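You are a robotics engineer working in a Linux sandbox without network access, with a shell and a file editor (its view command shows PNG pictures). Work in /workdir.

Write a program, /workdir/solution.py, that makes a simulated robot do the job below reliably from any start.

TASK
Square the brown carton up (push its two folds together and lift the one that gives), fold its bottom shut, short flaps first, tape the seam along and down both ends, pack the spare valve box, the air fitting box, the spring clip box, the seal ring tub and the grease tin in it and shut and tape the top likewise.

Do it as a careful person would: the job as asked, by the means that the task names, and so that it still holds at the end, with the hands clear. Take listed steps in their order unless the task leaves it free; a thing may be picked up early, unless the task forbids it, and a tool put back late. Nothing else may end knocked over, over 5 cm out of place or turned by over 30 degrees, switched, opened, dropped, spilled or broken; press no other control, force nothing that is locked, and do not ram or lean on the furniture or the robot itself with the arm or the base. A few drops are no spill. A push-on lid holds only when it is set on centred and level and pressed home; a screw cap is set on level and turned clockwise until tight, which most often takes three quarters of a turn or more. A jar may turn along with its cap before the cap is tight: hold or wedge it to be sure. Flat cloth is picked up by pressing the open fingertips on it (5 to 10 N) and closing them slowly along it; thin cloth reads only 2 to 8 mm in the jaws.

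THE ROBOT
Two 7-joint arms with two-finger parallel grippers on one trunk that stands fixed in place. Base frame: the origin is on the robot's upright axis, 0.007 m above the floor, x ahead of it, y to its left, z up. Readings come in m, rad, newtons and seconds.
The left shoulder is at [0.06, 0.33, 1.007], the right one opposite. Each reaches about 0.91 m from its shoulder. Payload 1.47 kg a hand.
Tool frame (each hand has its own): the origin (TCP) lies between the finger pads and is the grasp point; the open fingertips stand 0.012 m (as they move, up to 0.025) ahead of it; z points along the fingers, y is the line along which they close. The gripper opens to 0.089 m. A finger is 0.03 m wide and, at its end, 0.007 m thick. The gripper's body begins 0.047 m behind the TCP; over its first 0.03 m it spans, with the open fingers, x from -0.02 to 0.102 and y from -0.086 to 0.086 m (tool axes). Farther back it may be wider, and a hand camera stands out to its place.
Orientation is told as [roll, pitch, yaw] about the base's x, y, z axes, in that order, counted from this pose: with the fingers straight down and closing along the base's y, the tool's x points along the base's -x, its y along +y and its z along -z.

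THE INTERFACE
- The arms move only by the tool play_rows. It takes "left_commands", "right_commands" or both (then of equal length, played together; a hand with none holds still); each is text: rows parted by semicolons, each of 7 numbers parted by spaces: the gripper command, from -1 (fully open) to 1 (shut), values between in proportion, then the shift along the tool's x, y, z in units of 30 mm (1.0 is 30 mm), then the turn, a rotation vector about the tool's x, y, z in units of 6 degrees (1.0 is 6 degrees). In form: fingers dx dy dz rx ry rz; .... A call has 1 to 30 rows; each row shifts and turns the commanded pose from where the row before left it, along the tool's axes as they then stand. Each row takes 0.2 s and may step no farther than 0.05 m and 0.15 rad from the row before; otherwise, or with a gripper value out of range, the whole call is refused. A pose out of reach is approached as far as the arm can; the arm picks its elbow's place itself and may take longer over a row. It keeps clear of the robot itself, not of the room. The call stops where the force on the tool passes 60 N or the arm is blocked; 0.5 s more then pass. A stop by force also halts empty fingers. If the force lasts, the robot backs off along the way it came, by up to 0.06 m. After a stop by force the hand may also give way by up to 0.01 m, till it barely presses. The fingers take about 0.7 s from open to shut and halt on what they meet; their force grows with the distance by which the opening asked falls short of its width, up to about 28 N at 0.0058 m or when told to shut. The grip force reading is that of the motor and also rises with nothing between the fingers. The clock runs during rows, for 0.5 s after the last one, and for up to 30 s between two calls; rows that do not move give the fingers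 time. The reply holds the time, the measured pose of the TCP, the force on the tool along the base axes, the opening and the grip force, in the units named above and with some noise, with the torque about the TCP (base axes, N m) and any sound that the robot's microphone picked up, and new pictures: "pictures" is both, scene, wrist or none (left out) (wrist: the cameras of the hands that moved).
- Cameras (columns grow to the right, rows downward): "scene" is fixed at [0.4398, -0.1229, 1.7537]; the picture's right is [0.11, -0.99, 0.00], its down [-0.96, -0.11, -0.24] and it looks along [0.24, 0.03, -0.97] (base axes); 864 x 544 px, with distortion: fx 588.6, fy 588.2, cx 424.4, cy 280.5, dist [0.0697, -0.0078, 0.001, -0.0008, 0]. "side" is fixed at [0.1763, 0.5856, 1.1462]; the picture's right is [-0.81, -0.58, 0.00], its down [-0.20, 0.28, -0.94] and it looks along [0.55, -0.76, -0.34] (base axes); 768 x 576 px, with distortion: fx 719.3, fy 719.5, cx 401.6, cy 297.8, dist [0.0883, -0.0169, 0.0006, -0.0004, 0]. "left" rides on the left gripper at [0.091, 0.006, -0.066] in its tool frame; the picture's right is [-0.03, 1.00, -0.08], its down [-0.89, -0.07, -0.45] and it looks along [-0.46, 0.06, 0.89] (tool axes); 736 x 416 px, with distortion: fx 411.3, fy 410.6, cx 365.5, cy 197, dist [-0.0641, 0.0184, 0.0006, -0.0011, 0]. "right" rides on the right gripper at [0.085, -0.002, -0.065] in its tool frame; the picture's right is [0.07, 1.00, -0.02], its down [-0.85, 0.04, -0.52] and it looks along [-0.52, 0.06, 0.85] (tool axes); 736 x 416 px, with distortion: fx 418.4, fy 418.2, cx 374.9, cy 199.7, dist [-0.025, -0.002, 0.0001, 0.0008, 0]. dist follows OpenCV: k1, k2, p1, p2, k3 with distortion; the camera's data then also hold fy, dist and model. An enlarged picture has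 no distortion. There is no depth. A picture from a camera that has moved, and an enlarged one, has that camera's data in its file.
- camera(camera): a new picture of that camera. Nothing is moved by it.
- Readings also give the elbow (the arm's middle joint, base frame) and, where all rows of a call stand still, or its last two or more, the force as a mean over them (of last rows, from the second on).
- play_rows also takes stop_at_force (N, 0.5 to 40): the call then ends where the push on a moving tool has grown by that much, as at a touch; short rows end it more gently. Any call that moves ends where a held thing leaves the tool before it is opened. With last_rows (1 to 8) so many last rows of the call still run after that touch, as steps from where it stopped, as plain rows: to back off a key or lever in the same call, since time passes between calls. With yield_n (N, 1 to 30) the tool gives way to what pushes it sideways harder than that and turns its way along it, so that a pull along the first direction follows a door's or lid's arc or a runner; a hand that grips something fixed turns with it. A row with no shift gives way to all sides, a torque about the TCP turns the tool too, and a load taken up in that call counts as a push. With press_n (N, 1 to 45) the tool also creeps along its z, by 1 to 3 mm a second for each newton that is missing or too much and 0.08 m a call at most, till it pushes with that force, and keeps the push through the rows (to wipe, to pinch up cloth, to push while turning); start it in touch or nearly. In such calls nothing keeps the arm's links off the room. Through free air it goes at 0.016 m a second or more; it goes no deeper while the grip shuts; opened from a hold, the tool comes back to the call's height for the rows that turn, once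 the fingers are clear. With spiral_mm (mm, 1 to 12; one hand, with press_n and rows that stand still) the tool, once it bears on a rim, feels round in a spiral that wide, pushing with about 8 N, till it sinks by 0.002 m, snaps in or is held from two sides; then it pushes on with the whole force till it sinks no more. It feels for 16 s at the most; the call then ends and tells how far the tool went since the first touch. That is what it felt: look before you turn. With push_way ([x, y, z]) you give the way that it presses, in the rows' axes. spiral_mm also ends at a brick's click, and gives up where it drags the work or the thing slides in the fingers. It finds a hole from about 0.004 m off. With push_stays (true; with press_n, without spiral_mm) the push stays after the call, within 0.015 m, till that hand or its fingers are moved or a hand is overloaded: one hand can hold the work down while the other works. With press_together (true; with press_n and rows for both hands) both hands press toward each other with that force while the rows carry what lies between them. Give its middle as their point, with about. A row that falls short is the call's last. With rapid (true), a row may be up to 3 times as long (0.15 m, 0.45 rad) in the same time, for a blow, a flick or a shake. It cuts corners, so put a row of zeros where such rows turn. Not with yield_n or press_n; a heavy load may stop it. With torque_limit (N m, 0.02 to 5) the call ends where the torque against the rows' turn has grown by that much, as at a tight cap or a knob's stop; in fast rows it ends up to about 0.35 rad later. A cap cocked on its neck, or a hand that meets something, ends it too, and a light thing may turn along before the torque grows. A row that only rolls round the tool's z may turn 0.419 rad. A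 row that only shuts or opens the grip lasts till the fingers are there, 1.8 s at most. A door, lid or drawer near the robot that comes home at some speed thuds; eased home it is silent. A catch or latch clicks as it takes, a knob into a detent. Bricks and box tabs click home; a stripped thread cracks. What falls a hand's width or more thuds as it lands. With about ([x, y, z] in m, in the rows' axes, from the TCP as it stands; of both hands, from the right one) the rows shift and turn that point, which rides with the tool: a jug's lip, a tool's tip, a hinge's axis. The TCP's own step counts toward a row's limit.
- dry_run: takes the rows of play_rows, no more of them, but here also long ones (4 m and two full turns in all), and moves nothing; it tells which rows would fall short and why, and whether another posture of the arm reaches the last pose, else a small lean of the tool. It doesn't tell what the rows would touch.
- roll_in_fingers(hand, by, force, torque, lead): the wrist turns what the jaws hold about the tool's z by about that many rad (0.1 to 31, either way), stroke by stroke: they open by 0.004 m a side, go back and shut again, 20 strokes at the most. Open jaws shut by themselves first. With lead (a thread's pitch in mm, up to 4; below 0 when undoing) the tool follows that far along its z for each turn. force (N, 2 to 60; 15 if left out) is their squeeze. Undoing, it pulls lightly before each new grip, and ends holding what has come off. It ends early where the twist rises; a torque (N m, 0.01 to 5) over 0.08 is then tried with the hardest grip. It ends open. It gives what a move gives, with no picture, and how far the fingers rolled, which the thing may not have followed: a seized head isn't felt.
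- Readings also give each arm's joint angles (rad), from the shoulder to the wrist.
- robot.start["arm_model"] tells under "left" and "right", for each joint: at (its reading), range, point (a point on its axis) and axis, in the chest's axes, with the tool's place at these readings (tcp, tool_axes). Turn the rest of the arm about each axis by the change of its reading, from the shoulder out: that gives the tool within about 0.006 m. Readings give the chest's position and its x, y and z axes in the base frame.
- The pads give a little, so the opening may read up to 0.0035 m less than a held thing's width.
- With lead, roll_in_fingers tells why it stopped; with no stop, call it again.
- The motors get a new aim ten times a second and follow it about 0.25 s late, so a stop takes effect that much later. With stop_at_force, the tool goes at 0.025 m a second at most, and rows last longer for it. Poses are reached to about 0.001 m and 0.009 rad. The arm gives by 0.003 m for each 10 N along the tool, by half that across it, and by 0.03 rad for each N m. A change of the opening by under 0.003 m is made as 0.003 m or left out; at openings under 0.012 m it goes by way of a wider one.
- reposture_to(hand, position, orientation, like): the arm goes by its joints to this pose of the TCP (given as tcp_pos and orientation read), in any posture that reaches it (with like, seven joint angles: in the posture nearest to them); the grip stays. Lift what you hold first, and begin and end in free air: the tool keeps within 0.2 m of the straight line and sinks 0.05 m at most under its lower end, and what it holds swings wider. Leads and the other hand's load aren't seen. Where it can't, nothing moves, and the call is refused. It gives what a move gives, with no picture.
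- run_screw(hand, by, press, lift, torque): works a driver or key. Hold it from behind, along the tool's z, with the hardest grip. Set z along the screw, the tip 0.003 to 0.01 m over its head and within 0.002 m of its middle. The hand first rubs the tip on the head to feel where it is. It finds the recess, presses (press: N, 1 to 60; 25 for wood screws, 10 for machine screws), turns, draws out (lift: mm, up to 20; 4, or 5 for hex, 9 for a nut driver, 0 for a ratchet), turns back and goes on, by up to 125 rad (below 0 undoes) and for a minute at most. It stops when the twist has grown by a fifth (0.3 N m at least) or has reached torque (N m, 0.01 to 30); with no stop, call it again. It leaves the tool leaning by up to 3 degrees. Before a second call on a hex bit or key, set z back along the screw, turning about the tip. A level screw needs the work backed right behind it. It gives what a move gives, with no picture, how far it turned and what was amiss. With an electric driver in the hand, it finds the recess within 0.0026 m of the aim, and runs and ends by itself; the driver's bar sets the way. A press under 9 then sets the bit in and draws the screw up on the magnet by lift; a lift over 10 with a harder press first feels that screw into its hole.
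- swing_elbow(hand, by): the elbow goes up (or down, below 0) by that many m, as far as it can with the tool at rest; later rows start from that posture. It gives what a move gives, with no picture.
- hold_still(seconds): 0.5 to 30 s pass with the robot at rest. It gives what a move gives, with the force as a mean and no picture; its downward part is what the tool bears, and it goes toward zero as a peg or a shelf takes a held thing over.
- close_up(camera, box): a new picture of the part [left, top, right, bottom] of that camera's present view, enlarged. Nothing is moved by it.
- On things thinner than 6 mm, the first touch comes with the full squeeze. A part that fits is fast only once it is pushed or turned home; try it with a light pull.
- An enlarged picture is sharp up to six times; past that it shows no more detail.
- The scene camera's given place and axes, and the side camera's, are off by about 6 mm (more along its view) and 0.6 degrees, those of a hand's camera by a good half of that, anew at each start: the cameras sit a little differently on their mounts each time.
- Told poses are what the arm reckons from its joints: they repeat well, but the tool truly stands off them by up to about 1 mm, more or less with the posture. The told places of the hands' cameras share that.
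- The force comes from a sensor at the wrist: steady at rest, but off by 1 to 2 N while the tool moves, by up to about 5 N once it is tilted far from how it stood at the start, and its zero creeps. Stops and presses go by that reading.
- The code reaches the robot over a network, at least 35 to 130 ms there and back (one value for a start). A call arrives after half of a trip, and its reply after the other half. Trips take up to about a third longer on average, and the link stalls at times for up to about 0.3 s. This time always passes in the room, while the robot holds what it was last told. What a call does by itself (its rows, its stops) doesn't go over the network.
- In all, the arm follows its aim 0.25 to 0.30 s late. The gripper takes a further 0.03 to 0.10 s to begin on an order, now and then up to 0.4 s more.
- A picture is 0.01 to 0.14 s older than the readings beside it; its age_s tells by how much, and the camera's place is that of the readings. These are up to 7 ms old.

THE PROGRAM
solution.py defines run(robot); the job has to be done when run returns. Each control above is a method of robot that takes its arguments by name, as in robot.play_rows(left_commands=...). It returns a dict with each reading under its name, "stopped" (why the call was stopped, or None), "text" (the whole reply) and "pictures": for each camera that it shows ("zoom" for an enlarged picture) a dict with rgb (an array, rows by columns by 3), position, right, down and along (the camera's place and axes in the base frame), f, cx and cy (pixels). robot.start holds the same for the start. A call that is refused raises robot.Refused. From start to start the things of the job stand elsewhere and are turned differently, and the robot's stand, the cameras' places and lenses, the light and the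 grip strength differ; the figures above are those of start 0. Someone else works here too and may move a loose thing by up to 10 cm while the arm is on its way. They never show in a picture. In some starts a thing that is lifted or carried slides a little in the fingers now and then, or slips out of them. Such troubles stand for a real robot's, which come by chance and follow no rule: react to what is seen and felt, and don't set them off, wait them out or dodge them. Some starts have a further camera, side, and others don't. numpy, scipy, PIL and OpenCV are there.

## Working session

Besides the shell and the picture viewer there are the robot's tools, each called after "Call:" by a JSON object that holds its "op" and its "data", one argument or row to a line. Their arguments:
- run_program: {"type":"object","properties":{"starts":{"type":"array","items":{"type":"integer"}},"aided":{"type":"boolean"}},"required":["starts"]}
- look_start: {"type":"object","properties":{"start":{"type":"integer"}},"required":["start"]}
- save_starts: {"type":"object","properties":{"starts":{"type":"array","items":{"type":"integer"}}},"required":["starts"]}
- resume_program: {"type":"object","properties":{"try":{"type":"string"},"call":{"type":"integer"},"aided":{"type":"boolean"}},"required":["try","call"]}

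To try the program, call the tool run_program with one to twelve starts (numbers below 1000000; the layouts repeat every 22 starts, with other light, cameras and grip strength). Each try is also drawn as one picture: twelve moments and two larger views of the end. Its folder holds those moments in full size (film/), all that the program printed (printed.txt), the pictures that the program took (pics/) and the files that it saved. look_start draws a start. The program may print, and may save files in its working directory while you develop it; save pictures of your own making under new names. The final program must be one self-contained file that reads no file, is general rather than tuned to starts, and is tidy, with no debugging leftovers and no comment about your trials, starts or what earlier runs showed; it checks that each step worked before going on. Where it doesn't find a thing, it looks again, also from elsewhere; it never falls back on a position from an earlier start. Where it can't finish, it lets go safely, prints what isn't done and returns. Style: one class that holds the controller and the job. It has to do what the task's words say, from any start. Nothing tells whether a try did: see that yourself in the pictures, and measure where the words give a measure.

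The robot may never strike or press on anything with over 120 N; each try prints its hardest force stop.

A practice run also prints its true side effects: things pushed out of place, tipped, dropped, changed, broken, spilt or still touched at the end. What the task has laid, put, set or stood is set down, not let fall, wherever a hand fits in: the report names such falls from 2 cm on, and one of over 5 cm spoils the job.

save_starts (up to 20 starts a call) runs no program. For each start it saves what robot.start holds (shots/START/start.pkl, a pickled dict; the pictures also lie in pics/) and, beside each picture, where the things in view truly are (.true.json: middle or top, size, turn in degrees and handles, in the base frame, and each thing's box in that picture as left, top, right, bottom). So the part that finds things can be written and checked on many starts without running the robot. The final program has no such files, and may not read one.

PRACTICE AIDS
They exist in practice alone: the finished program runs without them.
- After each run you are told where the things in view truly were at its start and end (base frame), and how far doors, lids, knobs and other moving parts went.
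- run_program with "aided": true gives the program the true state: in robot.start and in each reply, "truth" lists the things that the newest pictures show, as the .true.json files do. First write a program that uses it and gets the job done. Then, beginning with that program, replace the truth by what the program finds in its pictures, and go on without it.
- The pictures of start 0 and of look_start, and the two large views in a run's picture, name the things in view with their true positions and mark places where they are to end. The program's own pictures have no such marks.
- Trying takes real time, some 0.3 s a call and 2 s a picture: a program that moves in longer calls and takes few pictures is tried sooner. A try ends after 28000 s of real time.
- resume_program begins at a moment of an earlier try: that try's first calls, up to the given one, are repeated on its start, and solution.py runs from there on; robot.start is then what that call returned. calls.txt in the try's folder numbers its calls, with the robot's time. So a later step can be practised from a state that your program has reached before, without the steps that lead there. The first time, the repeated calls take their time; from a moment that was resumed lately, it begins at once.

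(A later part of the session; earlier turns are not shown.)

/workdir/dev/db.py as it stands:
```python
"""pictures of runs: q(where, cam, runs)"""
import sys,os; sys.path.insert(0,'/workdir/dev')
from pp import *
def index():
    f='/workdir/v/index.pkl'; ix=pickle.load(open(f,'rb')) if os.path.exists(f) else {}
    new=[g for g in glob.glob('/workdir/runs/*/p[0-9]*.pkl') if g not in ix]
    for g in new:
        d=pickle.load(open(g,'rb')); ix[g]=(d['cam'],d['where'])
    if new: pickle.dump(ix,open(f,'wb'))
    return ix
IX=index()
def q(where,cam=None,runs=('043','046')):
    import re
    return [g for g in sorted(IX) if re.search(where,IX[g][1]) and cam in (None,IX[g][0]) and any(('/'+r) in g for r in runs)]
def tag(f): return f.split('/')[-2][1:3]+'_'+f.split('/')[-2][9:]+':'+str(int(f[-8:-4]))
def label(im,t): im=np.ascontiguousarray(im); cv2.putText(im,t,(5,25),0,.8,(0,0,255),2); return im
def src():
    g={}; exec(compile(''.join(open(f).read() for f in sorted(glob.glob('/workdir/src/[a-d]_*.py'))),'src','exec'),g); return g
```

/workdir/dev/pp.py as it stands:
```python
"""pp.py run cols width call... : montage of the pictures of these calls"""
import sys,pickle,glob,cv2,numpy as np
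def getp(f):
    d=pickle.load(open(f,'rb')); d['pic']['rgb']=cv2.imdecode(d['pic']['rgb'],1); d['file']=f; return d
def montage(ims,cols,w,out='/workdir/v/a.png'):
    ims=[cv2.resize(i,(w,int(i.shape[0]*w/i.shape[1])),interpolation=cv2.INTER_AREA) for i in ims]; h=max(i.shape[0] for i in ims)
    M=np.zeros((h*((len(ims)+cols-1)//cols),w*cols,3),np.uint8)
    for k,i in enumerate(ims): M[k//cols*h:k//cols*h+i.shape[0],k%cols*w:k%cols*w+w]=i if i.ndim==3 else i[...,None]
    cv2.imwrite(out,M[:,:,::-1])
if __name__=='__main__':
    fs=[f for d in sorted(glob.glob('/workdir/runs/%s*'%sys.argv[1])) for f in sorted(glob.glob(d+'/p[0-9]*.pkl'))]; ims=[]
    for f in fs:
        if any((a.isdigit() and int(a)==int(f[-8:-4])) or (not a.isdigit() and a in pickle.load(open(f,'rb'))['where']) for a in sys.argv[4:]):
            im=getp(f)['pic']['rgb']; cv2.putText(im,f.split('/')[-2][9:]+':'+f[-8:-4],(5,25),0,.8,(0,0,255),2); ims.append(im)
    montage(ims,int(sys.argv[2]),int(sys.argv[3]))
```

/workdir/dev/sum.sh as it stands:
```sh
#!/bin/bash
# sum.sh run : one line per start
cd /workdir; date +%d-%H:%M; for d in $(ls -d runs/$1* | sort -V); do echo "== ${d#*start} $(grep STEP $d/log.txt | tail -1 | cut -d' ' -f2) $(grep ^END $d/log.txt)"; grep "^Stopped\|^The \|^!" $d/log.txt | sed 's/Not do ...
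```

Call:
{"op": "run_program", "data": {
  "starts": [164,165,166,167,168,169,170,171,172,173,174,175]
}}

```text
start 164: the program ran to its end; ended at 885 s after 486 calls; force stops 0; side effects: none; picture: runs/062_start164/film.png
truly, at the start (base frame, m): brown carton middle [0.678, -0.21, 0.764], turned -88.0 degrees; spare valve box middle [0.81, 0.168, 0.783], turned 152.0 degrees; brown carton inside top [0.633, -0.211, 0.851], turned -88.0 degrees; air fitting box middle [0.624, 0.164, 0.781], turned 35.0 degrees; spring clip box middle [0.648, -0.023, 0.779], turned 57.0 degrees; seal ring tub middle [0.779, 0.014, 0.783], turned 77.0 degrees; grease tin middle [0.701, 0.076, 0.778], turned 1.0 degrees; brown carton left bottom flap middle [0.587, -0.178, 0.771], turned to 0.0 degrees (shut 90.0, open 0.0); brown carton front bottom flap middle [0.584, -0.213, 0.764], turned to 0.0 degrees (shut 90.0, open 0.0); brown carton back bottom flap middle [0.59, -0.383, 0.774], turned to 0.0 degrees (shut 90.0, open 0.0); brown carton left wall middle [0.676, -0.175, 0.771], turned to 2.0 degrees (shut 90.0, open 0.0); brown carton right bottom flap middle [0.595, -0.418, 0.767], turned to -0.0 degrees (shut 90.0, open 0.0); brown carton back wall middle [0.684, -0.379, 0.774], turned to 178.0 degrees (shut 90.0, open 0.0); brown carton right wall middle [0.685, -0.415, 0.767], turned to 2.0 degrees (shut 90.0, open 0.0)
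truly, at the end (base frame, m): brown carton middle [0.687, 0.025, 0.815], turned -29.0 degrees; spare valve box middle [0.564, -0.074, 0.79], turned 151.0 degrees; brown carton inside top [0.645, -0.051, 0.77], turned -29.0 degrees; air fitting box middle [0.719, -0.055, 0.788], turned 4.0 degrees; spring clip box middle [0.658, -0.124, 0.786], turned -26.0 degrees; seal ring tub middle [0.64, -0.04, 0.787], turned 118.0 degrees; grease tin middle [0.591, -0.003, 0.785], turned -40.0 degrees
truly, parts that move: brown carton left bottom flap turns from 90 (shut) to 0 (open) degrees: 0 at the start, 0 to 97.6 on the way, 89.7 at the end; brown carton front bottom flap turns from 90 (shut) to 0 (open) degrees: 0 at the start, -1.2 to 90.3 on the way, 90 at the end; brown carton back bottom flap turns from 90 (shut) to 0 (open) degrees: 0 at the start, 0 to 90.3 on the way, 90 at the end; brown carton left wall turns from 90 (shut) to 0 (open) degrees: 2 at the start, 2 to 102.2 on the way, 89.1 at the end; brown carton right bottom flap turns from 90 (shut) to 0 (open) degrees: -0 at the start, -0 to 97.3 on the way, 89.7 at the end; brown carton back wall turns from 90 (shut) to 0 (open) degrees: 178 at the start, 45 to 178 on the way, 90.9 at the end; brown carton right wall turns from 90 (shut) to 0 (open) degrees: 2 at the start, 2 to 135 on the way, 89.1 at the end; brown carton right top flap turns from 90 (shut) to 0 (open) degrees: -0 at the start, -0 to 97 on the way, 90 at the end

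start 165: the program ran to its end; ended at 979 s after 530 calls; force stops 0; side effects: none; picture: runs/062_start165/film.png
truly, at the start (base frame, m): brown carton middle [0.634, -0.319, 0.765], turned -95.0 degrees; spare valve box middle [0.686, -0.008, 0.783], turned 0.0 degrees; brown carton inside top [0.59, -0.315, 0.852], turned -95.0 degrees; air fitting box middle [0.696, 0.098, 0.781], turned 49.0 degrees; spring clip box middle [0.763, -0.106, 0.779], turned -114.0 degrees; seal ring tub middle [0.56, 0.04, 0.782], turned -151.0 degrees; grease tin middle [0.598, -0.127, 0.78], turned 39.0 degrees; brown carton left bottom flap middle [0.548, -0.276, 0.772], turned to 0.0 degrees (shut 90.0, open 0.0); brown carton front bottom flap middle [0.541, -0.311, 0.765], turned to 0.0 degrees (shut 90.0, open 0.0); brown carton back bottom flap middle [0.525, -0.48, 0.775], turned to 0.0 degrees (shut 90.0, open 0.0); brown carton left wall middle [0.637, -0.284, 0.772], turned to 2.0 degrees (shut 90.0, open 0.0); brown carton right bottom flap middle [0.525, -0.515, 0.768], turned to -0.0 degrees (shut 90.0, open 0.0); brown carton back wall middle [0.618, -0.489, 0.775], turned to 178.0 degrees (shut 90.0, open 0.0); brown carton right wall middle [0.615, -0.524, 0.768], turned to 2.0 degrees (shut 90.0, open 0.0); brown carton left top flap middle [0.727, -0.293, 0.772], turned to 0.0 degrees (shut 90.0, open 0.0)
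truly, at the end (base frame, m): brown carton middle [0.665, -0.018, 0.816], turned -30.0 degrees; spare valve box middle [0.541, -0.117, 0.79], turned -30.0 degrees; air fitting box middle [0.693, -0.098, 0.788], turned 3.0 degrees; spring clip box middle [0.635, -0.17, 0.786], turned -27.0 degrees; seal ring tub middle [0.617, -0.082, 0.786], turned -134.0 degrees; grease tin middle [0.567, -0.044, 0.787], turned 16.0 degrees
truly, parts that move: brown carton left bottom flap turns from 90 (shut) to 0 (open) degrees: 0 at the start, 0 to 99.5 on the way, 89.7 at the end; brown carton front bottom flap turns from 90 (shut) to 0 (open) degrees: 0 at the start, -0.8 to 90.3 on the way, 90 at the end; brown carton back bottom flap turns from 90 (shut) to 0 (open) degrees: 0 at the start, 0 to 90.3 on the way, 90 at the end; brown carton left wall turns from 90 (shut) to 0 (open) degrees: 2 at the start, 2 to 109 on the way, 89.2 at the end; brown carton right bottom flap turns from 90 (shut) to 0 (open) degrees: -0 at the start, -0 to 94.9 on the way, 89.7 at the end; brown carton back wall turns from 90 (shut) to 0 (open) degrees: 178 at the start, 45.4 to 178 on the way, 90.8 at the end; brown carton right wall turns from 90 (shut) to 0 (open) degrees: 2 at the start, 2 to 134.6 on the way, 89.2 at the end; brown carton left top flap turns from 90 (shut) to 0 (open) degrees: 0 at the start, 0 to 99.8 on the way, 90 at the end

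start 166: the program ran to its end; ended at 931 s after 517 calls; force stops 0; side effects: none; picture: runs/062_start166/film.png
truly, at the start (base frame, m): brown carton middle [0.61, -0.209, 0.767], turned -71.0 degrees; spare valve box middle [0.7, 0.228, 0.785], turned 88.0 degrees; brown carton inside top [0.567, -0.224, 0.854], turned -71.0 degrees; air fitting box middle [0.608, 0.255, 0.783], turned -54.0 degrees; spring clip box middle [0.739, 0.089, 0.781], turned -70.0 degrees; seal ring tub middle [0.602, 0.034, 0.785], turned -11.0 degrees; grease tin middle [0.558, 0.116, 0.782], turned 151.0 degrees; brown carton left bottom flap middle [0.513, -0.206, 0.774], turned to 0.0 degrees (shut 90.0, open 0.0); brown carton front bottom flap middle [0.521, -0.24, 0.767], turned to 0.0 degrees (shut 90.0, open 0.0); brown carton left wall middle [0.598, -0.176, 0.774], turned to 2.0 degrees (shut 90.0, open 0.0); brown carton back bottom flap middle [0.578, -0.4, 0.777], turned to 0.0 degrees (shut 90.0, open 0.0); brown carton right bottom flap middle [0.593, -0.432, 0.77], turned to -0.0 degrees (shut 90.0, open 0.0); brown carton back wall middle [0.666, -0.369, 0.777], turned to 178.0 degrees (shut 90.0, open 0.0); brown carton left top flap middle [0.683, -0.146, 0.774], turned to 0.0 degrees (shut 90.0, open 0.0); brown carton right wall middle [0.678, -0.402, 0.77], turned to 2.0 degrees (shut 90.0, open 0.0); brown carton front top flap middle [0.698, -0.178, 0.767], turned to 0.0 degrees (shut 90.0, open 0.0)
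truly, at the end (base frame, m): brown carton middle [0.676, 0.012, 0.818], turned -27.0 degrees; air fitting box middle [0.706, -0.042, 0.79], turned -27.0 degrees; spring clip box middle [0.676, -0.087, 0.788], turned -27.0 degrees; grease tin middle [0.582, -0.015, 0.789], turned 111.0 degrees
truly, parts that move: brown carton left bottom flap turns from 90 (shut) to 0 (open) degrees: 0 at the start, 0 to 100.9 on the way, 89.7 at the end; brown carton front bottom flap turns from 90 (shut) to 0 (open) degrees: 0 at the start, -1 to 90.3 on the way, 90 at the end; brown carton left wall turns from 90 (shut) to 0 (open) degrees: 2 at the start, 2 to 108.8 on the way, 89.2 at the end; brown carton back bottom flap turns from 90 (shut) to 0 (open) degrees: 0 at the start, 0 to 90.3 on the way, 90 at the end; brown carton right bottom flap turns from 90 (shut) to 0 (open) degrees: -0 at the start, -0 to 95.9 on the way, 89.7 at the end; brown carton back wall turns from 90 (shut) to 0 (open) degrees: 178 at the start, 45 to 178 on the way, 90.8 at the end; brown carton left top flap turns from 90 (shut) to 0 (open) degrees: 0 at the start, 0 to 98.8 on the way, 90 at the end; brown carton right wall turns from 90 (shut) to 0 (open) degrees: 2 at the start, 2 to 135 on the way, 89.2 at the end

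start 167: the program ran to its end; ended at 907 s after 493 calls; force stops 0; side effects: none; picture: runs/062_start167/film.png
truly, at the start (base frame, m): brown carton middle [0.645, -0.269, 0.762], turned -89.0 degrees; spare valve box middle [0.644, -0.073, 0.779], turned -14.0 degrees; brown carton inside top [0.6, -0.27, 0.849], turned -89.0 degrees; air fitting box middle [0.718, 0.164, 0.777], turned -171.0 degrees; spring clip box middle [0.594, 0.036, 0.775], turned -144.0 degrees; seal ring tub middle [0.539, -0.107, 0.781], turned -43.0 degrees; grease tin middle [0.712, 0.035, 0.777], turned 114.0 degrees; brown carton front bottom flap middle [0.551, -0.271, 0.762], turned to 0.0 degrees (shut 90.0, open 0.0); brown carton left bottom flap middle [0.554, -0.236, 0.769], turned to 0.0 degrees (shut 90.0, open 0.0); brown carton back bottom flap middle [0.555, -0.441, 0.772], turned to 0.0 degrees (shut 90.0, open 0.0); brown carton right bottom flap middle [0.56, -0.476, 0.765], turned to -0.0 degrees (shut 90.0, open 0.0); brown carton left wall middle [0.644, -0.234, 0.769], turned to 2.0 degrees (shut 90.0, open 0.0); brown carton back wall middle [0.649, -0.439, 0.772], turned to 178.0 degrees (shut 90.0, open 0.0); brown carton right wall middle [0.65, -0.474, 0.765], turned to 2.0 degrees (shut 90.0, open 0.0); brown carton left top flap middle [0.734, -0.231, 0.769], turned to 0.0 degrees (shut 90.0, open 0.0); brown carton front top flap middle [0.739, -0.266, 0.762], turned to 0.0 degrees (shut 90.0, open 0.0)
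truly, at the end (base frame, m): brown carton middle [0.65, -0.001, 0.813], turned -29.0 degrees; spare valve box middle [0.519, -0.099, 0.786], turned -30.0 degrees; brown carton inside top [0.607, -0.077, 0.768], turned -29.0 degrees; air fitting box middle [0.673, -0.08, 0.784], turned -177.0 degrees; spring clip box middle [0.615, -0.15, 0.782], turned 153.0 degrees; seal ring tub middle [0.599, -0.064, 0.784], turned -19.0 degrees; grease tin middle [0.545, -0.024, 0.784], turned 75.0 degrees
truly, parts that move: brown carton front bottom flap turns from 90 (shut) to 0 (open) degrees: 0 at the start, -2.2 to 90.3 on the way, 90 at the end; brown carton left bottom flap turns from 90 (shut) to 0 (open) degrees: 0 at the start, 0 to 101 on the way, 89.7 at the end; brown carton back bottom flap turns from 90 (shut) to 0 (open) degrees: 0 at the start, 0 to 90.3 on the way, 90 at the end; brown carton right bottom flap turns from 90 (shut) to 0 (open) degrees: -0 at the start, -0 to 95.1 on the way, 89.7 at the end; brown carton left wall turns from 90 (shut) to 0 (open) degrees: 2 at the start, 2 to 135 on the way, 90.3 at the end; brown carton back wall turns from 90 (shut) to 0 (open) degrees: 178 at the start, 45 to 178 on the way, 89.7 at the end; brown carton right wall turns from 90 (shut) to 0 (open) degrees: 2 at the start, 2 to 135 on the way, 90.3 at the end; brown carton left top flap turns from 90 (shut) to 0 (open) degrees: 0 at the start, 0 to 99.5 on the way, 90 at the end

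start 168: the program ran to its end; ended at 979 s after 498 calls; force stops 0; side effects: none; picture: runs/062_start168/film.png
truly, at the start (base frame, m): brown carton middle [0.617, -0.271, 0.76], turned -94.0 degrees; spare valve box middle [0.827, -0.103, 0.776], turned -111.0 degrees; brown carton inside top [0.572, -0.267, 0.846], turned -94.0 degrees; air fitting box middle [0.658, -0.043, 0.774], turned -81.0 degrees; spring clip box middle [0.836, 0.005, 0.772], turned -39.0 degrees; seal ring tub middle [0.527, -0.009, 0.779], turned 26.0 degrees; grease tin middle [0.591, 0.156, 0.773], turned 148.0 degrees; brown carton front bottom flap middle [0.523, -0.264, 0.76], turned to 0.0 degrees (shut 90.0, open 0.0); brown carton back bottom flap middle [0.51, -0.433, 0.769], turned to 0.0 degrees (shut 90.0, open 0.0); brown carton left bottom flap middle [0.53, -0.229, 0.767], turned to 0.0 degrees (shut 90.0, open 0.0); brown carton right bottom flap middle [0.511, -0.468, 0.763], turned to -0.0 degrees (shut 90.0, open 0.0); brown carton back wall middle [0.604, -0.44, 0.769], turned to 178.0 degrees (shut 90.0, open 0.0); brown carton left wall middle [0.62, -0.236, 0.767], turned to 2.0 degrees (shut 90.0, open 0.0); brown carton right wall middle [0.601, -0.476, 0.763], turned to 2.0 degrees (shut 90.0, open 0.0); brown carton front top flap middle [0.71, -0.278, 0.76], turned to 0.0 degrees (shut 90.0, open 0.0); brown carton left top flap middle [0.709, -0.243, 0.767], turned to 0.0 degrees (shut 90.0, open 0.0)
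truly, at the end (base frame, m): brown carton middle [0.658, -0.02, 0.81], turned -30.0 degrees; spare valve box middle [0.533, -0.121, 0.783], turned -30.0 degrees; brown carton inside top [0.615, -0.095, 0.766], turned -30.0 degrees; air fitting box middle [0.687, -0.099, 0.781], turned 4.0 degrees; spring clip box middle [0.625, -0.173, 0.779], turned -27.0 degrees; seal ring tub middle [0.611, -0.085, 0.783], turned 79.0 degrees; grease tin middle [0.559, -0.046, 0.78], turned 103.0 degrees
truly, parts that move: brown carton front bottom flap turns from 90 (shut) to 0 (open) degrees: 0 at the start, -0.1 to 90.3 on the way, 90 at the end; brown carton back bottom flap turns from 90 (shut) to 0 (open) degrees: 0 at the start, 0 to 90.3 on the way, 90 at the end; brown carton left bottom flap turns from 90 (shut) to 0 (open) degrees: 0 at the start, 0 to 101 on the way, 89.7 at the end; brown carton right bottom flap turns from 90 (shut) to 0 (open) degrees: -0 at the start, -0 to 96.8 on the way, 89.7 at the end; brown carton back wall turns from 90 (shut) to 0 (open) degrees: 178 at the start, 45 to 178 on the way, 90.6 at the end; brown carton left wall turns from 90 (shut) to 0 (open) degrees: 2 at the start, 2 to 109.1 on the way, 89.4 at the end; brown carton right wall turns from 90 (shut) to 0 (open) degrees: 2 at the start, 2 to 135 on the way, 89.4 at the end; brown carton front top flap turns from 90 (shut) to 0 (open) degrees: 0 at the start, -0.4 to 90.3 on the way, 90.3 at the end

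start 169: the program ran to its end; ended at 927 s after 484 calls; force stops 0; side effects: none; picture: runs/062_start169/film.png
truly, at the start (base frame, m): brown carton middle [0.695, -0.15, 0.766], turned -95.0 degrees; spare valve box middle [0.619, 0.266, 0.783], turned -74.0 degrees; brown carton inside top [0.65, -0.146, 0.852], turned -95.0 degrees; air fitting box middle [0.541, 0.183, 0.781], turned 19.0 degrees; spring clip box middle [0.651, 0.119, 0.779], turned -48.0 degrees; seal ring tub middle [0.549, 0.089, 0.784], turned 90.0 degrees; grease tin middle [0.818, 0.246, 0.78], turned 179.0 degrees; brown carton front bottom flap middle [0.601, -0.142, 0.766], turned to -0.0 degrees (shut 90.0, open 0.0); brown carton back bottom flap middle [0.587, -0.311, 0.775], turned to 0.0 degrees (shut 90.0, open 0.0); brown carton left bottom flap middle [0.608, -0.107, 0.773], turned to 0.0 degrees (shut 90.0, open 0.0); brown carton right bottom flap middle [0.588, -0.346, 0.769], turned to -0.0 degrees (shut 90.0, open 0.0); brown carton back wall middle [0.68, -0.319, 0.775], turned to 178.0 degrees (shut 90.0, open 0.0); brown carton left wall middle [0.698, -0.115, 0.773], turned to 2.0 degrees (shut 90.0, open 0.0)
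truly, at the end (base frame, m): brown carton middle [0.689, 0.02, 0.816], turned -31.0 degrees; air fitting box middle [0.717, -0.06, 0.788], turned 3.0 degrees; spring clip box middle [0.658, -0.129, 0.786], turned -27.0 degrees; seal ring tub middle [0.64, -0.044, 0.787], turned 133.0 degrees; grease tin middle [0.59, -0.005, 0.788], turned 122.0 degrees
truly, parts that move: brown carton front bottom flap turns from 90 (shut) to 0 (open) degrees: -0 at the start, -0.1 to 90.3 on the way, 90 at the end; brown carton back bottom flap turns from 90 (shut) to 0 (open) degrees: 0 at the start, 0 to 90.3 on the way, 90 at the end; brown carton left bottom flap turns from 90 (shut) to 0 (open) degrees: 0 at the start, 0 to 102.5 on the way, 89.7 at the end; brown carton right bottom flap turns from 90 (shut) to 0 (open) degrees: -0 at the start, -0 to 95.5 on the way, 89.7 at the end; brown carton back wall turns from 90 (shut) to 0 (open) degrees: 178 at the start, 45 to 178 on the way, 90.6 at the end; brown carton left wall turns from 90 (shut) to 0 (open) degrees: 2 at the start, 2 to 135 on the way, 89.4 at the end; brown carton right wall turns from 90 (shut) to 0 (open) degrees: 2 at the start, 2 to 93.4 on the way, 89.4 at the end; brown carton right top flap turns from 90 (shut) to 0 (open) degrees: -0 at the start, -0 to 95.4 on the way, 90 at the end

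start 170: the program ran to its end; ended at 602 s after 328 calls; force stops 0; side effects: none; picture: runs/062_start170/film.png
truly, at the start (base frame, m): brown carton middle [0.65, -0.215, 0.768], turned -99.0 degrees; spare valve box middle [0.695, -0.022, 0.784], turned -60.0 degrees; brown carton inside top [0.606, -0.208, 0.855], turned -99.0 degrees; air fitting box middle [0.644, 0.098, 0.782], turned -106.0 degrees; spring clip box middle [0.57, -0.013, 0.781], turned -172.0 degrees; seal ring tub middle [0.802, -0.025, 0.787], turned -97.0 degrees; grease tin middle [0.829, 0.146, 0.784], turned -102.0 degrees; brown carton back bottom flap middle [0.53, -0.368, 0.778], turned to 0.0 degrees (shut 90.0, open 0.0); brown carton front bottom flap middle [0.558, -0.2, 0.768], turned to 0.0 degrees (shut 90.0, open 0.0); brown carton left bottom flap middle [0.567, -0.166, 0.775], turned to 0.0 degrees (shut 90.0, open 0.0); brown carton right bottom flap middle [0.528, -0.403, 0.771], turned to -0.0 degrees (shut 90.0, open 0.0); brown carton back wall middle [0.622, -0.383, 0.778], turned to 178.0 degrees (shut 90.0, open 0.0); brown carton left wall middle [0.656, -0.181, 0.775], turned to 2.0 degrees (shut 90.0, open 0.0); brown carton back top flap middle [0.715, -0.398, 0.778], turned to 0.0 degrees (shut 90.0, open 0.0); brown carton front top flap middle [0.743, -0.231, 0.768], turned to 0.0 degrees (shut 90.0, open 0.0); brown carton left top flap middle [0.745, -0.195, 0.775], turned to 0.0 degrees (shut 90.0, open 0.0)
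truly, at the end (base frame, m): brown carton middle [0.65, -0.215, 0.768], turned -99.0 degrees; spare valve box middle [0.73, 0.243, 0.784], turned -7.0 degrees; brown carton inside top [0.606, -0.208, 0.855], turned -99.0 degrees; air fitting box middle [0.626, 0.028, 0.782], turned -106.0 degrees; spring clip box middle [0.791, 0.321, 0.781], turned 180.0 degrees; seal ring tub middle [0.802, -0.025, 0.787], turned -97.0 degrees; grease tin middle [0.829, 0.146, 0.784], turned -102.0 degrees
truly, parts that move: brown carton back bottom flap turns from 90 (shut) to 0 (open) degrees: 0 at the start, 0 to 0 on the way, 0 at the end; brown carton front bottom flap turns from 90 (shut) to 0 (open) degrees: 0 at the start, 0 to 0 on the way, 0 at the end; brown carton left bottom flap turns from 90 (shut) to 0 (open) degrees: 0 at the start, 0 to 0 on the way, 0 at the end; brown carton right bottom flap turns from 90 (shut) to 0 (open) degrees: -0 at the start, -0 to -0 on the way, -0 at the end; brown carton back wall turns from 90 (shut) to 0 (open) degrees: 178 at the start, 178 to 178 on the way, 178 at the end; brown carton left wall turns from 90 (shut) to 0 (open) degrees: 2 at the start, 2 to 2 on the way, 2 at the end; brown carton back top flap turns from 90 (shut) to 0 (open) degrees: 0 at the start, 0 to 0 on the way, 0 at the end; brown carton front top flap turns from 90 (shut) to 0 (open) degrees: 0 at the start, 0 to 0 on the way, 0 at the end

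start 171: the program ran to its end; ended at 918 s after 483 calls; force stops 0; side effects: none; picture: runs/062_start171/film.png
truly, at the start (base frame, m): brown carton middle [0.634, -0.149, 0.754], turned -82.0 degrees; spare valve box middle [0.877, 0.168, 0.771], turned 166.0 degrees; brown carton inside top [0.59, -0.155, 0.841], turned -82.0 degrees; air fitting box middle [0.695, 0.201, 0.769], turned 160.0 degrees; spring clip box middle [0.766, 0.058, 0.767], turned -122.0 degrees; seal ring tub middle [0.581, 0.172, 0.773], turned -144.0 degrees; grease tin middle [0.591, 0.039, 0.768], turned 158.0 degrees; brown carton front bottom flap middle [0.541, -0.162, 0.754], turned to 0.0 degrees (shut 90.0, open 0.0); brown carton left bottom flap middle [0.54, -0.127, 0.761], turned to 0.0 degrees (shut 90.0, open 0.0); brown carton back bottom flap middle [0.564, -0.33, 0.764], turned to 0.0 degrees (shut 90.0, open 0.0); brown carton right bottom flap middle [0.572, -0.365, 0.757], turned to -0.0 degrees (shut 90.0, open 0.0); brown carton left wall middle [0.629, -0.115, 0.761], turned to 2.0 degrees (shut 90.0, open 0.0); brown carton back wall middle [0.657, -0.318, 0.764], turned to 178.0 degrees (shut 90.0, open 0.0); brown carton right wall middle [0.661, -0.353, 0.757], turned to 2.0 degrees (shut 90.0, open 0.0); brown carton left top flap middle [0.718, -0.103, 0.761], turned to 0.0 degrees (shut 90.0, open 0.0); brown carton front top flap middle [0.727, -0.137, 0.754], turned to 0.0 degrees (shut 90.0, open 0.0)
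truly, at the end (base frame, m): brown carton middle [0.698, 0.038, 0.804], turned -27.0 degrees; spare valve box middle [0.579, -0.068, 0.778], turned 152.0 degrees; brown carton inside top [0.658, -0.039, 0.76], turned -27.0 degrees; air fitting box middle [0.732, -0.039, 0.776], turned -174.0 degrees; spring clip box middle [0.674, -0.111, 0.774], turned 156.0 degrees; seal ring tub middle [0.652, -0.029, 0.776], turned -107.0 degrees; grease tin middle [0.602, 0.009, 0.775], turned 128.0 degrees
truly, parts that move: brown carton front bottom flap turns from 90 (shut) to 0 (open) degrees: 0 at the start, -1.4 to 90.3 on the way, 90 at the end; brown carton left bottom flap turns from 90 (shut) to 0 (open) degrees: 0 at the start, 0 to 104.7 on the way, 89.7 at the end; brown carton back bottom flap turns from 90 (shut) to 0 (open) degrees: 0 at the start, 0 to 90.3 on the way, 90 at the end; brown carton right bottom flap turns from 90 (shut) to 0 (open) degrees: -0 at the start, -0 to 95 on the way, 89.7 at the end; brown carton left wall turns from 90 (shut) to 0 (open) degrees: 2 at the start, 2 to 108.9 on the way, 88.4 at the end; brown carton back wall turns from 90 (shut) to 0 (open) degrees: 178 at the start, 45 to 178 on the way, 91.6 at the end; brown carton right wall turns from 90 (shut) to 0 (open) degrees: 2 at the start, 2 to 135 on the way, 88.4 at the end; brown carton left top flap turns from 90 (shut) to 0 (open) degrees: 0 at the start, 0 to 97 on the way, 90 at the end

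start 172: the program ran to its end; ended at 950 s after 509 calls; force stops 0; side effects: none; picture: runs/062_start172/film.png
truly, at the start (base frame, m): brown carton middle [0.652, -0.19, 0.768], turned -106.0 degrees; spare valve box middle [0.539, 0.107, 0.786], turned -127.0 degrees; brown carton inside top [0.609, -0.177, 0.855], turned -106.0 degrees; air fitting box middle [0.623, 0.179, 0.784], turned -42.0 degrees; spring clip box middle [0.688, 0.011, 0.782], turned -163.0 degrees; seal ring tub middle [0.759, 0.164, 0.787], turned 33.0 degrees; grease tin middle [0.661, 0.091, 0.782], turned -179.0 degrees; brown carton back bottom flap middle [0.514, -0.326, 0.778], turned to 0.0 degrees (shut 90.0, open 0.0); brown carton front bottom flap middle [0.562, -0.163, 0.768], turned to 0.0 degrees (shut 90.0, open 0.0); brown carton left bottom flap middle [0.575, -0.131, 0.775], turned to 0.0 degrees (shut 90.0, open 0.0); brown carton right bottom flap middle [0.507, -0.361, 0.771], turned to -0.0 degrees (shut 90.0, open 0.0); brown carton back wall middle [0.604, -0.353, 0.778], turned to 178.0 degrees (shut 90.0, open 0.0); brown carton left wall middle [0.661, -0.156, 0.775], turned to 2.0 degrees (shut 90.0, open 0.0); brown carton back top flap middle [0.694, -0.379, 0.778], turned to 0.0 degrees (shut 90.0, open 0.0)
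truly, at the end (base frame, m): brown carton middle [0.662, -0.015, 0.819], turned -30.0 degrees
truly, parts that move: brown carton back bottom flap turns from 90 (shut) to 0 (open) degrees: 0 at the start, -1.3 to 90.3 on the way, 90 at the end; brown carton front bottom flap turns from 90 (shut) to 0 (open) degrees: 0 at the start, -1.7 to 90.3 on the way, 90 at the end; brown carton left bottom flap turns from 90 (shut) to 0 (open) degrees: 0 at the start, 0 to 94.5 on the way, 89.7 at the end; brown carton right bottom flap turns from 90 (shut) to 0 (open) degrees: -0 at the start, -0 to 96 on the way, 89.7 at the end; brown carton back wall turns from 90 (shut) to 0 (open) degrees: 178 at the start, 45.4 to 178 on the way, 90.5 at the end; brown carton left wall turns from 90 (shut) to 0 (open) degrees: 2 at the start, 2 to 134.6 on the way, 89.5 at the end; brown carton back top flap turns from 90 (shut) to 0 (open) degrees: 0 at the start, 0 to 90.3 on the way, 90.2 at the end; brown carton right wall turns from 90 (shut) to 0 (open) degrees: 2 at the start, 2 to 108.9 on the way, 89.5 at the end

start 173: the program ran to its end; ended at 886 s after 461 calls; force stops 0; side effects: none; picture: runs/062_start173/film.png
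truly, at the start (base frame, m): brown carton middle [0.682, -0.193, 0.764], turned -80.0 degrees; spare valve box middle [0.714, 0.117, 0.78], turned 176.0 degrees; brown carton inside top [0.638, -0.201, 0.851], turned -80.0 degrees; air fitting box middle [0.825, 0.074, 0.778], turned -5.0 degrees; spring clip box middle [0.603, 0.19, 0.776], turned 164.0 degrees; seal ring tub middle [0.546, 0.092, 0.783], turned -87.0 degrees; grease tin middle [0.714, 0.199, 0.777], turned 174.0 degrees; brown carton left bottom flap middle [0.588, -0.175, 0.771], turned to 0.0 degrees (shut 90.0, open 0.0); brown carton front bottom flap middle [0.59, -0.21, 0.764], turned to 0.0 degrees (shut 90.0, open 0.0)
truly, at the end (base frame, m): brown carton middle [0.685, 0.023, 0.814], turned -29.0 degrees; spare valve box middle [0.559, -0.078, 0.787], turned 151.0 degrees; brown carton inside top [0.643, -0.052, 0.77], turned -29.0 degrees; air fitting box middle [0.717, -0.058, 0.785], turned 4.0 degrees; spring clip box middle [0.656, -0.129, 0.783], turned 154.0 degrees; seal ring tub middle [0.636, -0.042, 0.786], turned -15.0 degrees; grease tin middle [0.586, -0.002, 0.784], turned 47.0 degrees
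truly, parts that move: brown carton left bottom flap turns from 90 (shut) to 0 (open) degrees: 0 at the start, 0 to 94.6 on the way, 89.7 at the end; brown carton front bottom flap turns from 90 (shut) to 0 (open) degrees: 0 at the start, -2.7 to 90.3 on the way, 90 at the end; brown carton right bottom flap turns from 90 (shut) to 0 (open) degrees: -0 at the start, -0.1 to 96.1 on the way, 89.7 at the end; brown carton back bottom flap turns from 90 (shut) to 0 (open) degrees: 0 at the start, -2 to 90.3 on the way, 90 at the end; brown carton right wall turns from 90 (shut) to 0 (open) degrees: 2 at the start, 2 to 135 on the way, 89.4 at the end; brown carton back wall turns from 90 (shut) to 0 (open) degrees: 178 at the start, 45 to 178 on the way, 90.6 at the end; brown carton back top flap turns from 90 (shut) to 0 (open) degrees: 0 at the start, -0.3 to 90.3 on the way, 90.2 at the end; brown carton left wall turns from 90 (shut) to 0 (open) degrees: 2 at the start, 2 to 135 on the way, 89.4 at the end

start 174: the program ran to its end; ended at 166 s after 111 calls; force stops 0; side effects: none; picture: runs/062_start174/film.png
truly, at the start (base frame, m): brown carton middle [0.661, -0.097, 0.752], turned -77.0 degrees; spare valve box middle [0.495, 0.186, 0.768], turned 83.0 degrees; brown carton inside top [0.618, -0.107, 0.839], turned -77.0 degrees; air fitting box middle [0.606, 0.253, 0.766], turned 95.0 degrees; spring clip box middle [0.829, 0.031, 0.764], turned -156.0 degrees; seal ring tub middle [0.801, 0.139, 0.771], turned 74.0 degrees; grease tin middle [0.59, 0.105, 0.767], turned 146.0 degrees; brown carton left bottom flap middle [0.565, -0.083, 0.759], turned to 0.0 degrees (shut 90.0, open 0.0); brown carton front bottom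 flap middle [0.57, -0.118, 0.752], turned to -0.0 degrees (shut 90.0, open 0.0); brown carton back bottom flap middle [0.609, -0.283, 0.762], turned to 0.0 degrees (shut 90.0, open 0.0); brown carton left wall middle [0.653, -0.062, 0.759], turned to 2.0 degrees (shut 90.0, open 0.0); brown carton right bottom flap middle [0.621, -0.317, 0.755], turned to -0.0 degrees (shut 90.0, open 0.0); brown carton back wall middle [0.7, -0.262, 0.762], turned to 178.0 degrees (shut 90.0, open 0.0); brown carton right wall middle [0.708, -0.296, 0.755], turned to 2.0 degrees (shut 90.0, open 0.0); brown carton left top flap middle [0.74, -0.042, 0.759], turned to 0.0 degrees (shut 90.0, open 0.0); brown carton front top flap middle [0.752, -0.075, 0.752], turned to -0.0 degrees (shut 90.0, open 0.0)
truly, at the end (base frame, m): brown carton middle [0.639, -0.102, 0.752], turned -68.0 degrees; spare valve box middle [0.495, 0.186, 0.768], turned 83.0 degrees; brown carton inside top [0.598, -0.118, 0.839], turned -68.0 degrees; air fitting box middle [0.606, 0.253, 0.766], turned 95.0 degrees; spring clip box middle [0.776, 0.034, 0.764], turned -175.0 degrees; seal ring tub middle [0.791, 0.275, 0.771], turned 84.0 degrees; grease tin middle [0.671, 0.319, 0.767], turned 168.0 degrees
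truly, parts that move: brown carton left bottom flap turns from 90 (shut) to 0 (open) degrees: 0 at the start, 0 to 0 on the way, 0 at the end; brown carton front bottom flap turns from 90 (shut) to 0 (open) degrees: -0 at the start, -0 to -0 on the way, 0 at the end; brown carton back bottom flap turns from 90 (shut) to 0 (open) degrees: 0 at the start, 0 to 0 on the way, 0 at the end; brown carton left wall turns from 90 (shut) to 0 (open) degrees: 2 at the start, 2 to 2 on the way, 2 at the end; brown carton right bottom flap turns from 90 (shut) to 0 (open) degrees: -0 at the start, -0 to -0 on the way, -0 at the end; brown carton back wall turns from 90 (shut) to 0 (open) degrees: 178 at the start, 178 to 178 on the way, 178 at the end; brown carton right wall turns from 90 (shut) to 0 (open) degrees: 2 at the start, 2 to 2 on the way, 2 at the end; brown carton left top flap turns from 90 (shut) to 0 (open) degrees: 0 at the start, 0 to 0 on the way, 0 at the end

start 175: the program ran to its end; ended at 888 s after 482 calls; force stops 0; side effects: none; picture: runs/062_start175/film.png
truly, at the start (base frame, m): brown carton middle [0.648, -0.148, 0.768], turned -73.0 degrees; spare valve box middle [0.602, 0.223, 0.784], turned -33.0 degrees; brown carton inside top [0.606, -0.161, 0.855], turned -73.0 degrees; air fitting box middle [0.606, 0.088, 0.782], turned -83.0 degrees; spring clip box middle [0.729, 0.058, 0.78], turned 135.0 degrees; seal ring tub middle [0.723, 0.229, 0.787], turned 143.0 degrees; grease tin middle [0.773, 0.165, 0.783], turned -178.0 degrees; brown carton left bottom flap middle [0.552, -0.141, 0.775], turned to 0.0 degrees (shut 90.0, open 0.0); brown carton front bottom flap middle [0.559, -0.175, 0.768],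 turned to 0.0 degrees (shut 90.0, open 0.0); brown carton back bottom flap middle [0.607, -0.338, 0.778], turned to 0.0 degrees (shut 90.0, open 0.0); brown carton left wall middle [0.638, -0.115, 0.775], turned to 2.0 degrees (shut 90.0, open 0.0); brown carton right bottom flap middle [0.621, -0.371, 0.771], turned to -0.0 degrees (shut 90.0, open 0.0); brown carton back wall middle [0.697, -0.311, 0.778], turned to 178.0 degrees (shut 90.0, open 0.0)
truly, at the end (base frame, m): brown carton middle [0.663, -0.011, 0.819], turned -29.0 degrees
truly, parts that move: brown carton left bottom flap turns from 90 (shut) to 0 (open) degrees: 0 at the start, 0 to 99.6 on the way, 89.7 at the end; brown carton front bottom flap turns from 90 (shut) to 0 (open) degrees: 0 at the start, -0.1 to 90.3 on the way, 90 at the end; brown carton back bottom flap turns from 90 (shut) to 0 (open) degrees: 0 at the start, -0.6 to 90.3 on the way, 90 at the end; brown carton left wall turns from 90 (shut) to 0 (open) degrees: 2 at the start, 2 to 135 on the way, 88.7 at the end; brown carton right bottom flap turns from 90 (shut) to 0 (open) degrees: -0 at the start, -0 to 97.8 on the way, 89.7 at the end; brown carton back wall turns from 90 (shut) to 0 (open) degrees: 178 at the start, 45 to 178 on the way, 91.3 at the end; brown carton right wall turns from 90 (shut) to 0 (open) degrees: 2 at the start, 2 to 135 on the way, 88.7 at the end; brown carton right top flap turns from 90 (shut) to 0 (open) degrees: -0 at the start, -0 to 96.2 on the way, 90 at the end
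```

```bash
cd /workdir; dev/sum.sh 062; grep -l "leant\|passed its" runs/062*/trace.txt; grep "tape False" runs/062*/log.txt; cat runs/062_start174/log.txt | cut -c1-170; head -20 runs/062_start170/log.txt | cut -c1-150
```

```text
04-22:52
== 164 9 END 486 t 885
== 165 9 END 530 t 979
== 166 9 END 517 t 931
! 330 an item was not felt between the fingers grip:1082<pick:1065<pack_item:1657
== 167 9 END 493 t 907
! 53 an item was not felt between the fingers grip:1082<pick:1065<put_aside:1012
== 168 9 END 498 t 978
== 169 9 END 484 t 927
! 301 the fingers do not get round the spring clip box pick:1064<pack_item:1657<pack:1644
== 170 1 
! 123 an item was not felt between the fingers grip:1082<pick:1065<put_aside:1012
! 192 the fingers do not get round the air fitting box pick:1064<put_aside:1012<<genexpr>:988
! 225 the fingers do not get round the air fitting box pick:1064<put_aside:1012<<genexpr>:988
! 258 the fingers do not get round the air fitting box pick:1064<put_aside:1012<<genexpr>:988
! 291 the fingers do not get round the air fitting box pick:1064<put_aside:1012<<genexpr>:988
! 324 the fingers do not get round the air fitting box pick:1064<put_aside:1012<<genexpr>:988
Stopped: the fingers do not get round the air fitting box. 
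== 171 9 END 483 t 918
== 172 9 END 509 t 950
! 93 an item was not felt between the fingers grip:1082<pick:1065<put_aside:1012
! 438 the tape gun sits askew in the fingers measure_gun_in_hand:1463<lay_strip:1582<tape_seam:1624
== 173 9 END 461 t 886
== 174 1 
! 94 these cannot be reached or put aside: spring clip box rearrange:1003<make_room:982
! 97 these cannot be reached or put aside: spring clip box rearrange:1003<make_room:982
! 100 these cannot be reached or put aside: spring clip box rearrange:1003<make_room:982
! 103 these cannot be reached or put aside: spring clip box rearrange:1003<make_room:982
! 106 these cannot be reached or put aside: spring clip box rearrange:1003<make_room:982
! 109 these cannot be reached or put aside: spring clip box rearrange:1003<make_room:982
Stopped: these cannot be reached or put aside: spring clip box. 
== 175 9 END 482 t 888
! 298 what the left hand held has slipped out pick:1066<pack_item:1657<pack:1644
STEP 0 get_bearings call 0 t 0
  37 sleeve -1.2 [660 -96] 103.3 share 0.85 {}
  44 gun ('[782 -562]', -7, 1)
  44 table 0.7513 [ 0.623  -0.086   0.7513] [(6, 0.48), (-84, -0.402)]
STEP 1 make_room call 44 t 66
! 94 these cannot be reached or put aside: spring clip box rearrange:1003<make_room:982
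! 97 these cannot be reached or put aside: spring clip box rearrange:1003<make_room:982
! 100 these cannot be reached or put aside: spring clip box rearrange:1003<make_room:982
! 103 these cannot be reached or put aside: spring clip box rearrange:1003<make_room:982
! 106 these cannot be reached or put aside: spring clip box rearrange:1003<make_room:982
! 109 these cannot be reached or put aside: spring clip box rearrange:1003<make_room:982
Stopped: these cannot be reached or put aside: spring clip box. Not done: make room; square the carton up; fold the bottom shut; tape the bottom; stand it upright; pack t
STEP 0 get_bearings call 0 t 0
  37 sleeve 4.3 [651 -212] 80.5 share 0.93 {}
  39 no air fitting box
  41 no air fitting box
  43 no air fitting box
  45 no air fitting box
  47 no air fitting box
  54 gun ('[698 -609]', 21, 1)
  54 table 0.7668 [ 0.6373 -0.0658  0.7668] [(-4, 0.508), (-94, -0.491)]
STEP 1 make_room call 54 t 84
  57 no air fitting box
  59 no air fitting box
  61 no air fitting box
  63 no air fitting box
  65 no air fitting box
  80 no air fitting box
  82 no air fitting box
  84 no air fitting box
  86 no air fitting box
  88 no air fitting box
```

```bash
cd /workdir && cat dev/vt.py | cut -c1-250; cat dev/t26.py dev/t27.py | cut -c1-250; ls runs/062_start170/p01[2-9]*.pkl | sed 's/.*p0//; s/.pkl//' | tr '\n' ' '; python3 dev/pp.py 062_start170 2 640 39 41 49 190
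```

```text
"""offline harness for the vision"""
import sys,json,time; sys.path.insert(0,'/workdir/dev')
from db import *
G_=src(); globals().update({k:v for k,v in G_.items() if not k.startswith('__')})
np.set_printoptions(precision=2,suppress=True,linewidth=220)
J=lambda v,k=1:'['+' '.join('%.*f'%(k,x) for x in v)+']'
def white(p):
    P=np.array([(x,y,.76) for x in np.arange(.55,.85,.01) for y in np.arange(-.65,.3,.01)]); uv=project(p,P).round().astype(int)
    ok=(uv>=0).all(1)&(uv<p['rgb'].shape[1::-1]).all(1); c=p['rgb'][uv[ok,1],uv[ok,0]]; m=c.min(1)
    return np.median(c[m>=.85*np.percentile(m,85)],0)
WH={};TAB={}
def get(f):
    d=getp(f); r=f.split('/')[-2]+'/'; k=(r,d['cam'])
    if k not in WH: WH[k]=white(getp(q('',d['cam'],[r])[0])['pic'])
    d['pic']['balanced']=cv2.GaussianBlur((d['pic']['rgb']/WH[k]).astype(np.float32),(0,0),.8)
    d['T']={t['name']:t for t in d['truth'] or []}
    if r not in TAB: TAB[r]=pickle.load(open('/workdir/runs/'+r+'s01.pkl','rb'))[1]
    s=CartonPacker.__new__(CartonPacker); s.__dict__.update(d['state']); s.table=TAB[r]['table']; s.edges=TAB[r]['edges']; s.spot=TAB[r]['spot']; d['s']=s
    return d
def draw(p,P,c=(0,255,255),im=None):
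    im=p['rgb'].copy() if im is None else im
    u=project(p,P); h=u[cv2.convexHull(u.astype(np.float32),returnPoints=False)[:,0]]
    cv2.polylines(im,[(h*16).astype(np.int32)],True,c,1,cv2.LINE_AA,4); return im
def dots(im,u,c=(255,0,255)):
    u=np.round(u).astype(int); ok=(u>=0).all(1)&(u<im.shape[1::-1]).all(1); im[u[ok,1],u[ok,0]]=c; return im
MOUNTS=pickle.load(open('/workdir/v/mounts.pkl','rb'))
_get=get
def get(f):
    d=_get(f); r=f.split('/')[-2]; m=TAB[r+'/'].get('mounts',{}).get(d['cam'],np.zeros(6))
    if not m.any(): m=MOUNTS.get((r[9:],d['cam']),m)
    d['cal']=m.any(); d['pic']=remounted(d['pic'],m); return d
_get2=get
def get(f):
    if int(f.split('/')[-2][:3])<48: return _get2(f)
    d=getp(f); s=CartonPacker.__new__(CartonPacker); s.__dict__.update(d['state']); d['s']=s; c=d['cam']
    d['pic']['balanced']=cv2.GaussianBlur((d['pic']['rgb']/(s.whites[c] if c in s.whites else white(d['pic']))).astype(np.float32),(0,0),.8)
    d['pic']=remounted(d['pic'],s.mounts.get(c,np.zeros(6))); d['T']={t['name']:t for t in d['truth'] or []}; d['cal']=True; return d
def G(run,start,call): return get('/workdir/runs/%03d_start%d/p%04d.pkl'%(run,start,call))
"""regression of all finders on stored pictures; prints results to a pickle for comparison"""
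import sys; sys.path.insert(0,'dev')
from vt import *
from multiprocessing import Pool
cv2.setNumThreads(1)
def job(f):
    d=get(f); s=d['s']; p=d['pic']; w=d['where']; out={}
    s.pose=lambda h: d['pose'][h]
    if w.startswith(('take_gun','measure_gun')):
        r=s.find_gun_in_hand(p); out['inhand']=None if r is None else r*[1e3,1e3,1e3,1]
    elif w.startswith(('look_for_gun','look_closely_at_gun')):
        r=s.find_gun(p); out['gun']=r and np.array([*(r[0][:2]*1e3),heading_of(r[1][:,0]),r[1][2,2]])
    elif w.startswith('look_at_carton') or w.startswith('look_at_seam'):
        shut=not('turn_askew' in w or 'pack' in w)
        r=s.find_carton(p,shut); out['carton']=None if r is None else np.array([*(s.foot[:2]*1e3),s.heading,100*s.dbg[0]])
    elif w.startswith('look_for_items') and (int(f[-8:-4])%3==0):
        for n in ITEMS:
            if n not in s.packed and ITEMS[n]['colour']:
                r=s.find_item(p,n); out[n]=r and np.array([*(r['foot'][:2]*1e3),r['size'][1]*1e3,100*r['share']])
    return [((tag(f),k),v) for k,v in out.items()]
fs=q('','',sys.argv[2:]) if 0 else sorted(sum([glob.glob('/workdir/runs/%s*/p*.pkl'%r) for r in sys.argv[2:]],[]))
with Pool(2) as P: R=dict(sum(P.map(job,fs,8),[]))
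pickle.dump(R,open('v/reg_%s.pkl'%sys.argv[1],'wb')); print(len(R),sum(v is None for v in R.values()))
import pickle,numpy as np,sys
np.set_printoptions(precision=1,suppress=True)
a,b=(pickle.load(open('v/reg_%s.pkl'%n,'rb')) for n in sys.argv[1:3])
for k in a:
    if k in b and ((a[k] is None)!=(b[k] is None) or a[k] is not None and np.abs(a[k]-b[k])[:4 if k[1]=='inhand' else 3].max()>1.2): print(k,a[k],b[k])
124 125 129 131 133 135 137 139 141 143 145 147 149 151 153 165 167 169 171 173 175 177 179 181 183 185 187 189 193 194 198 
```

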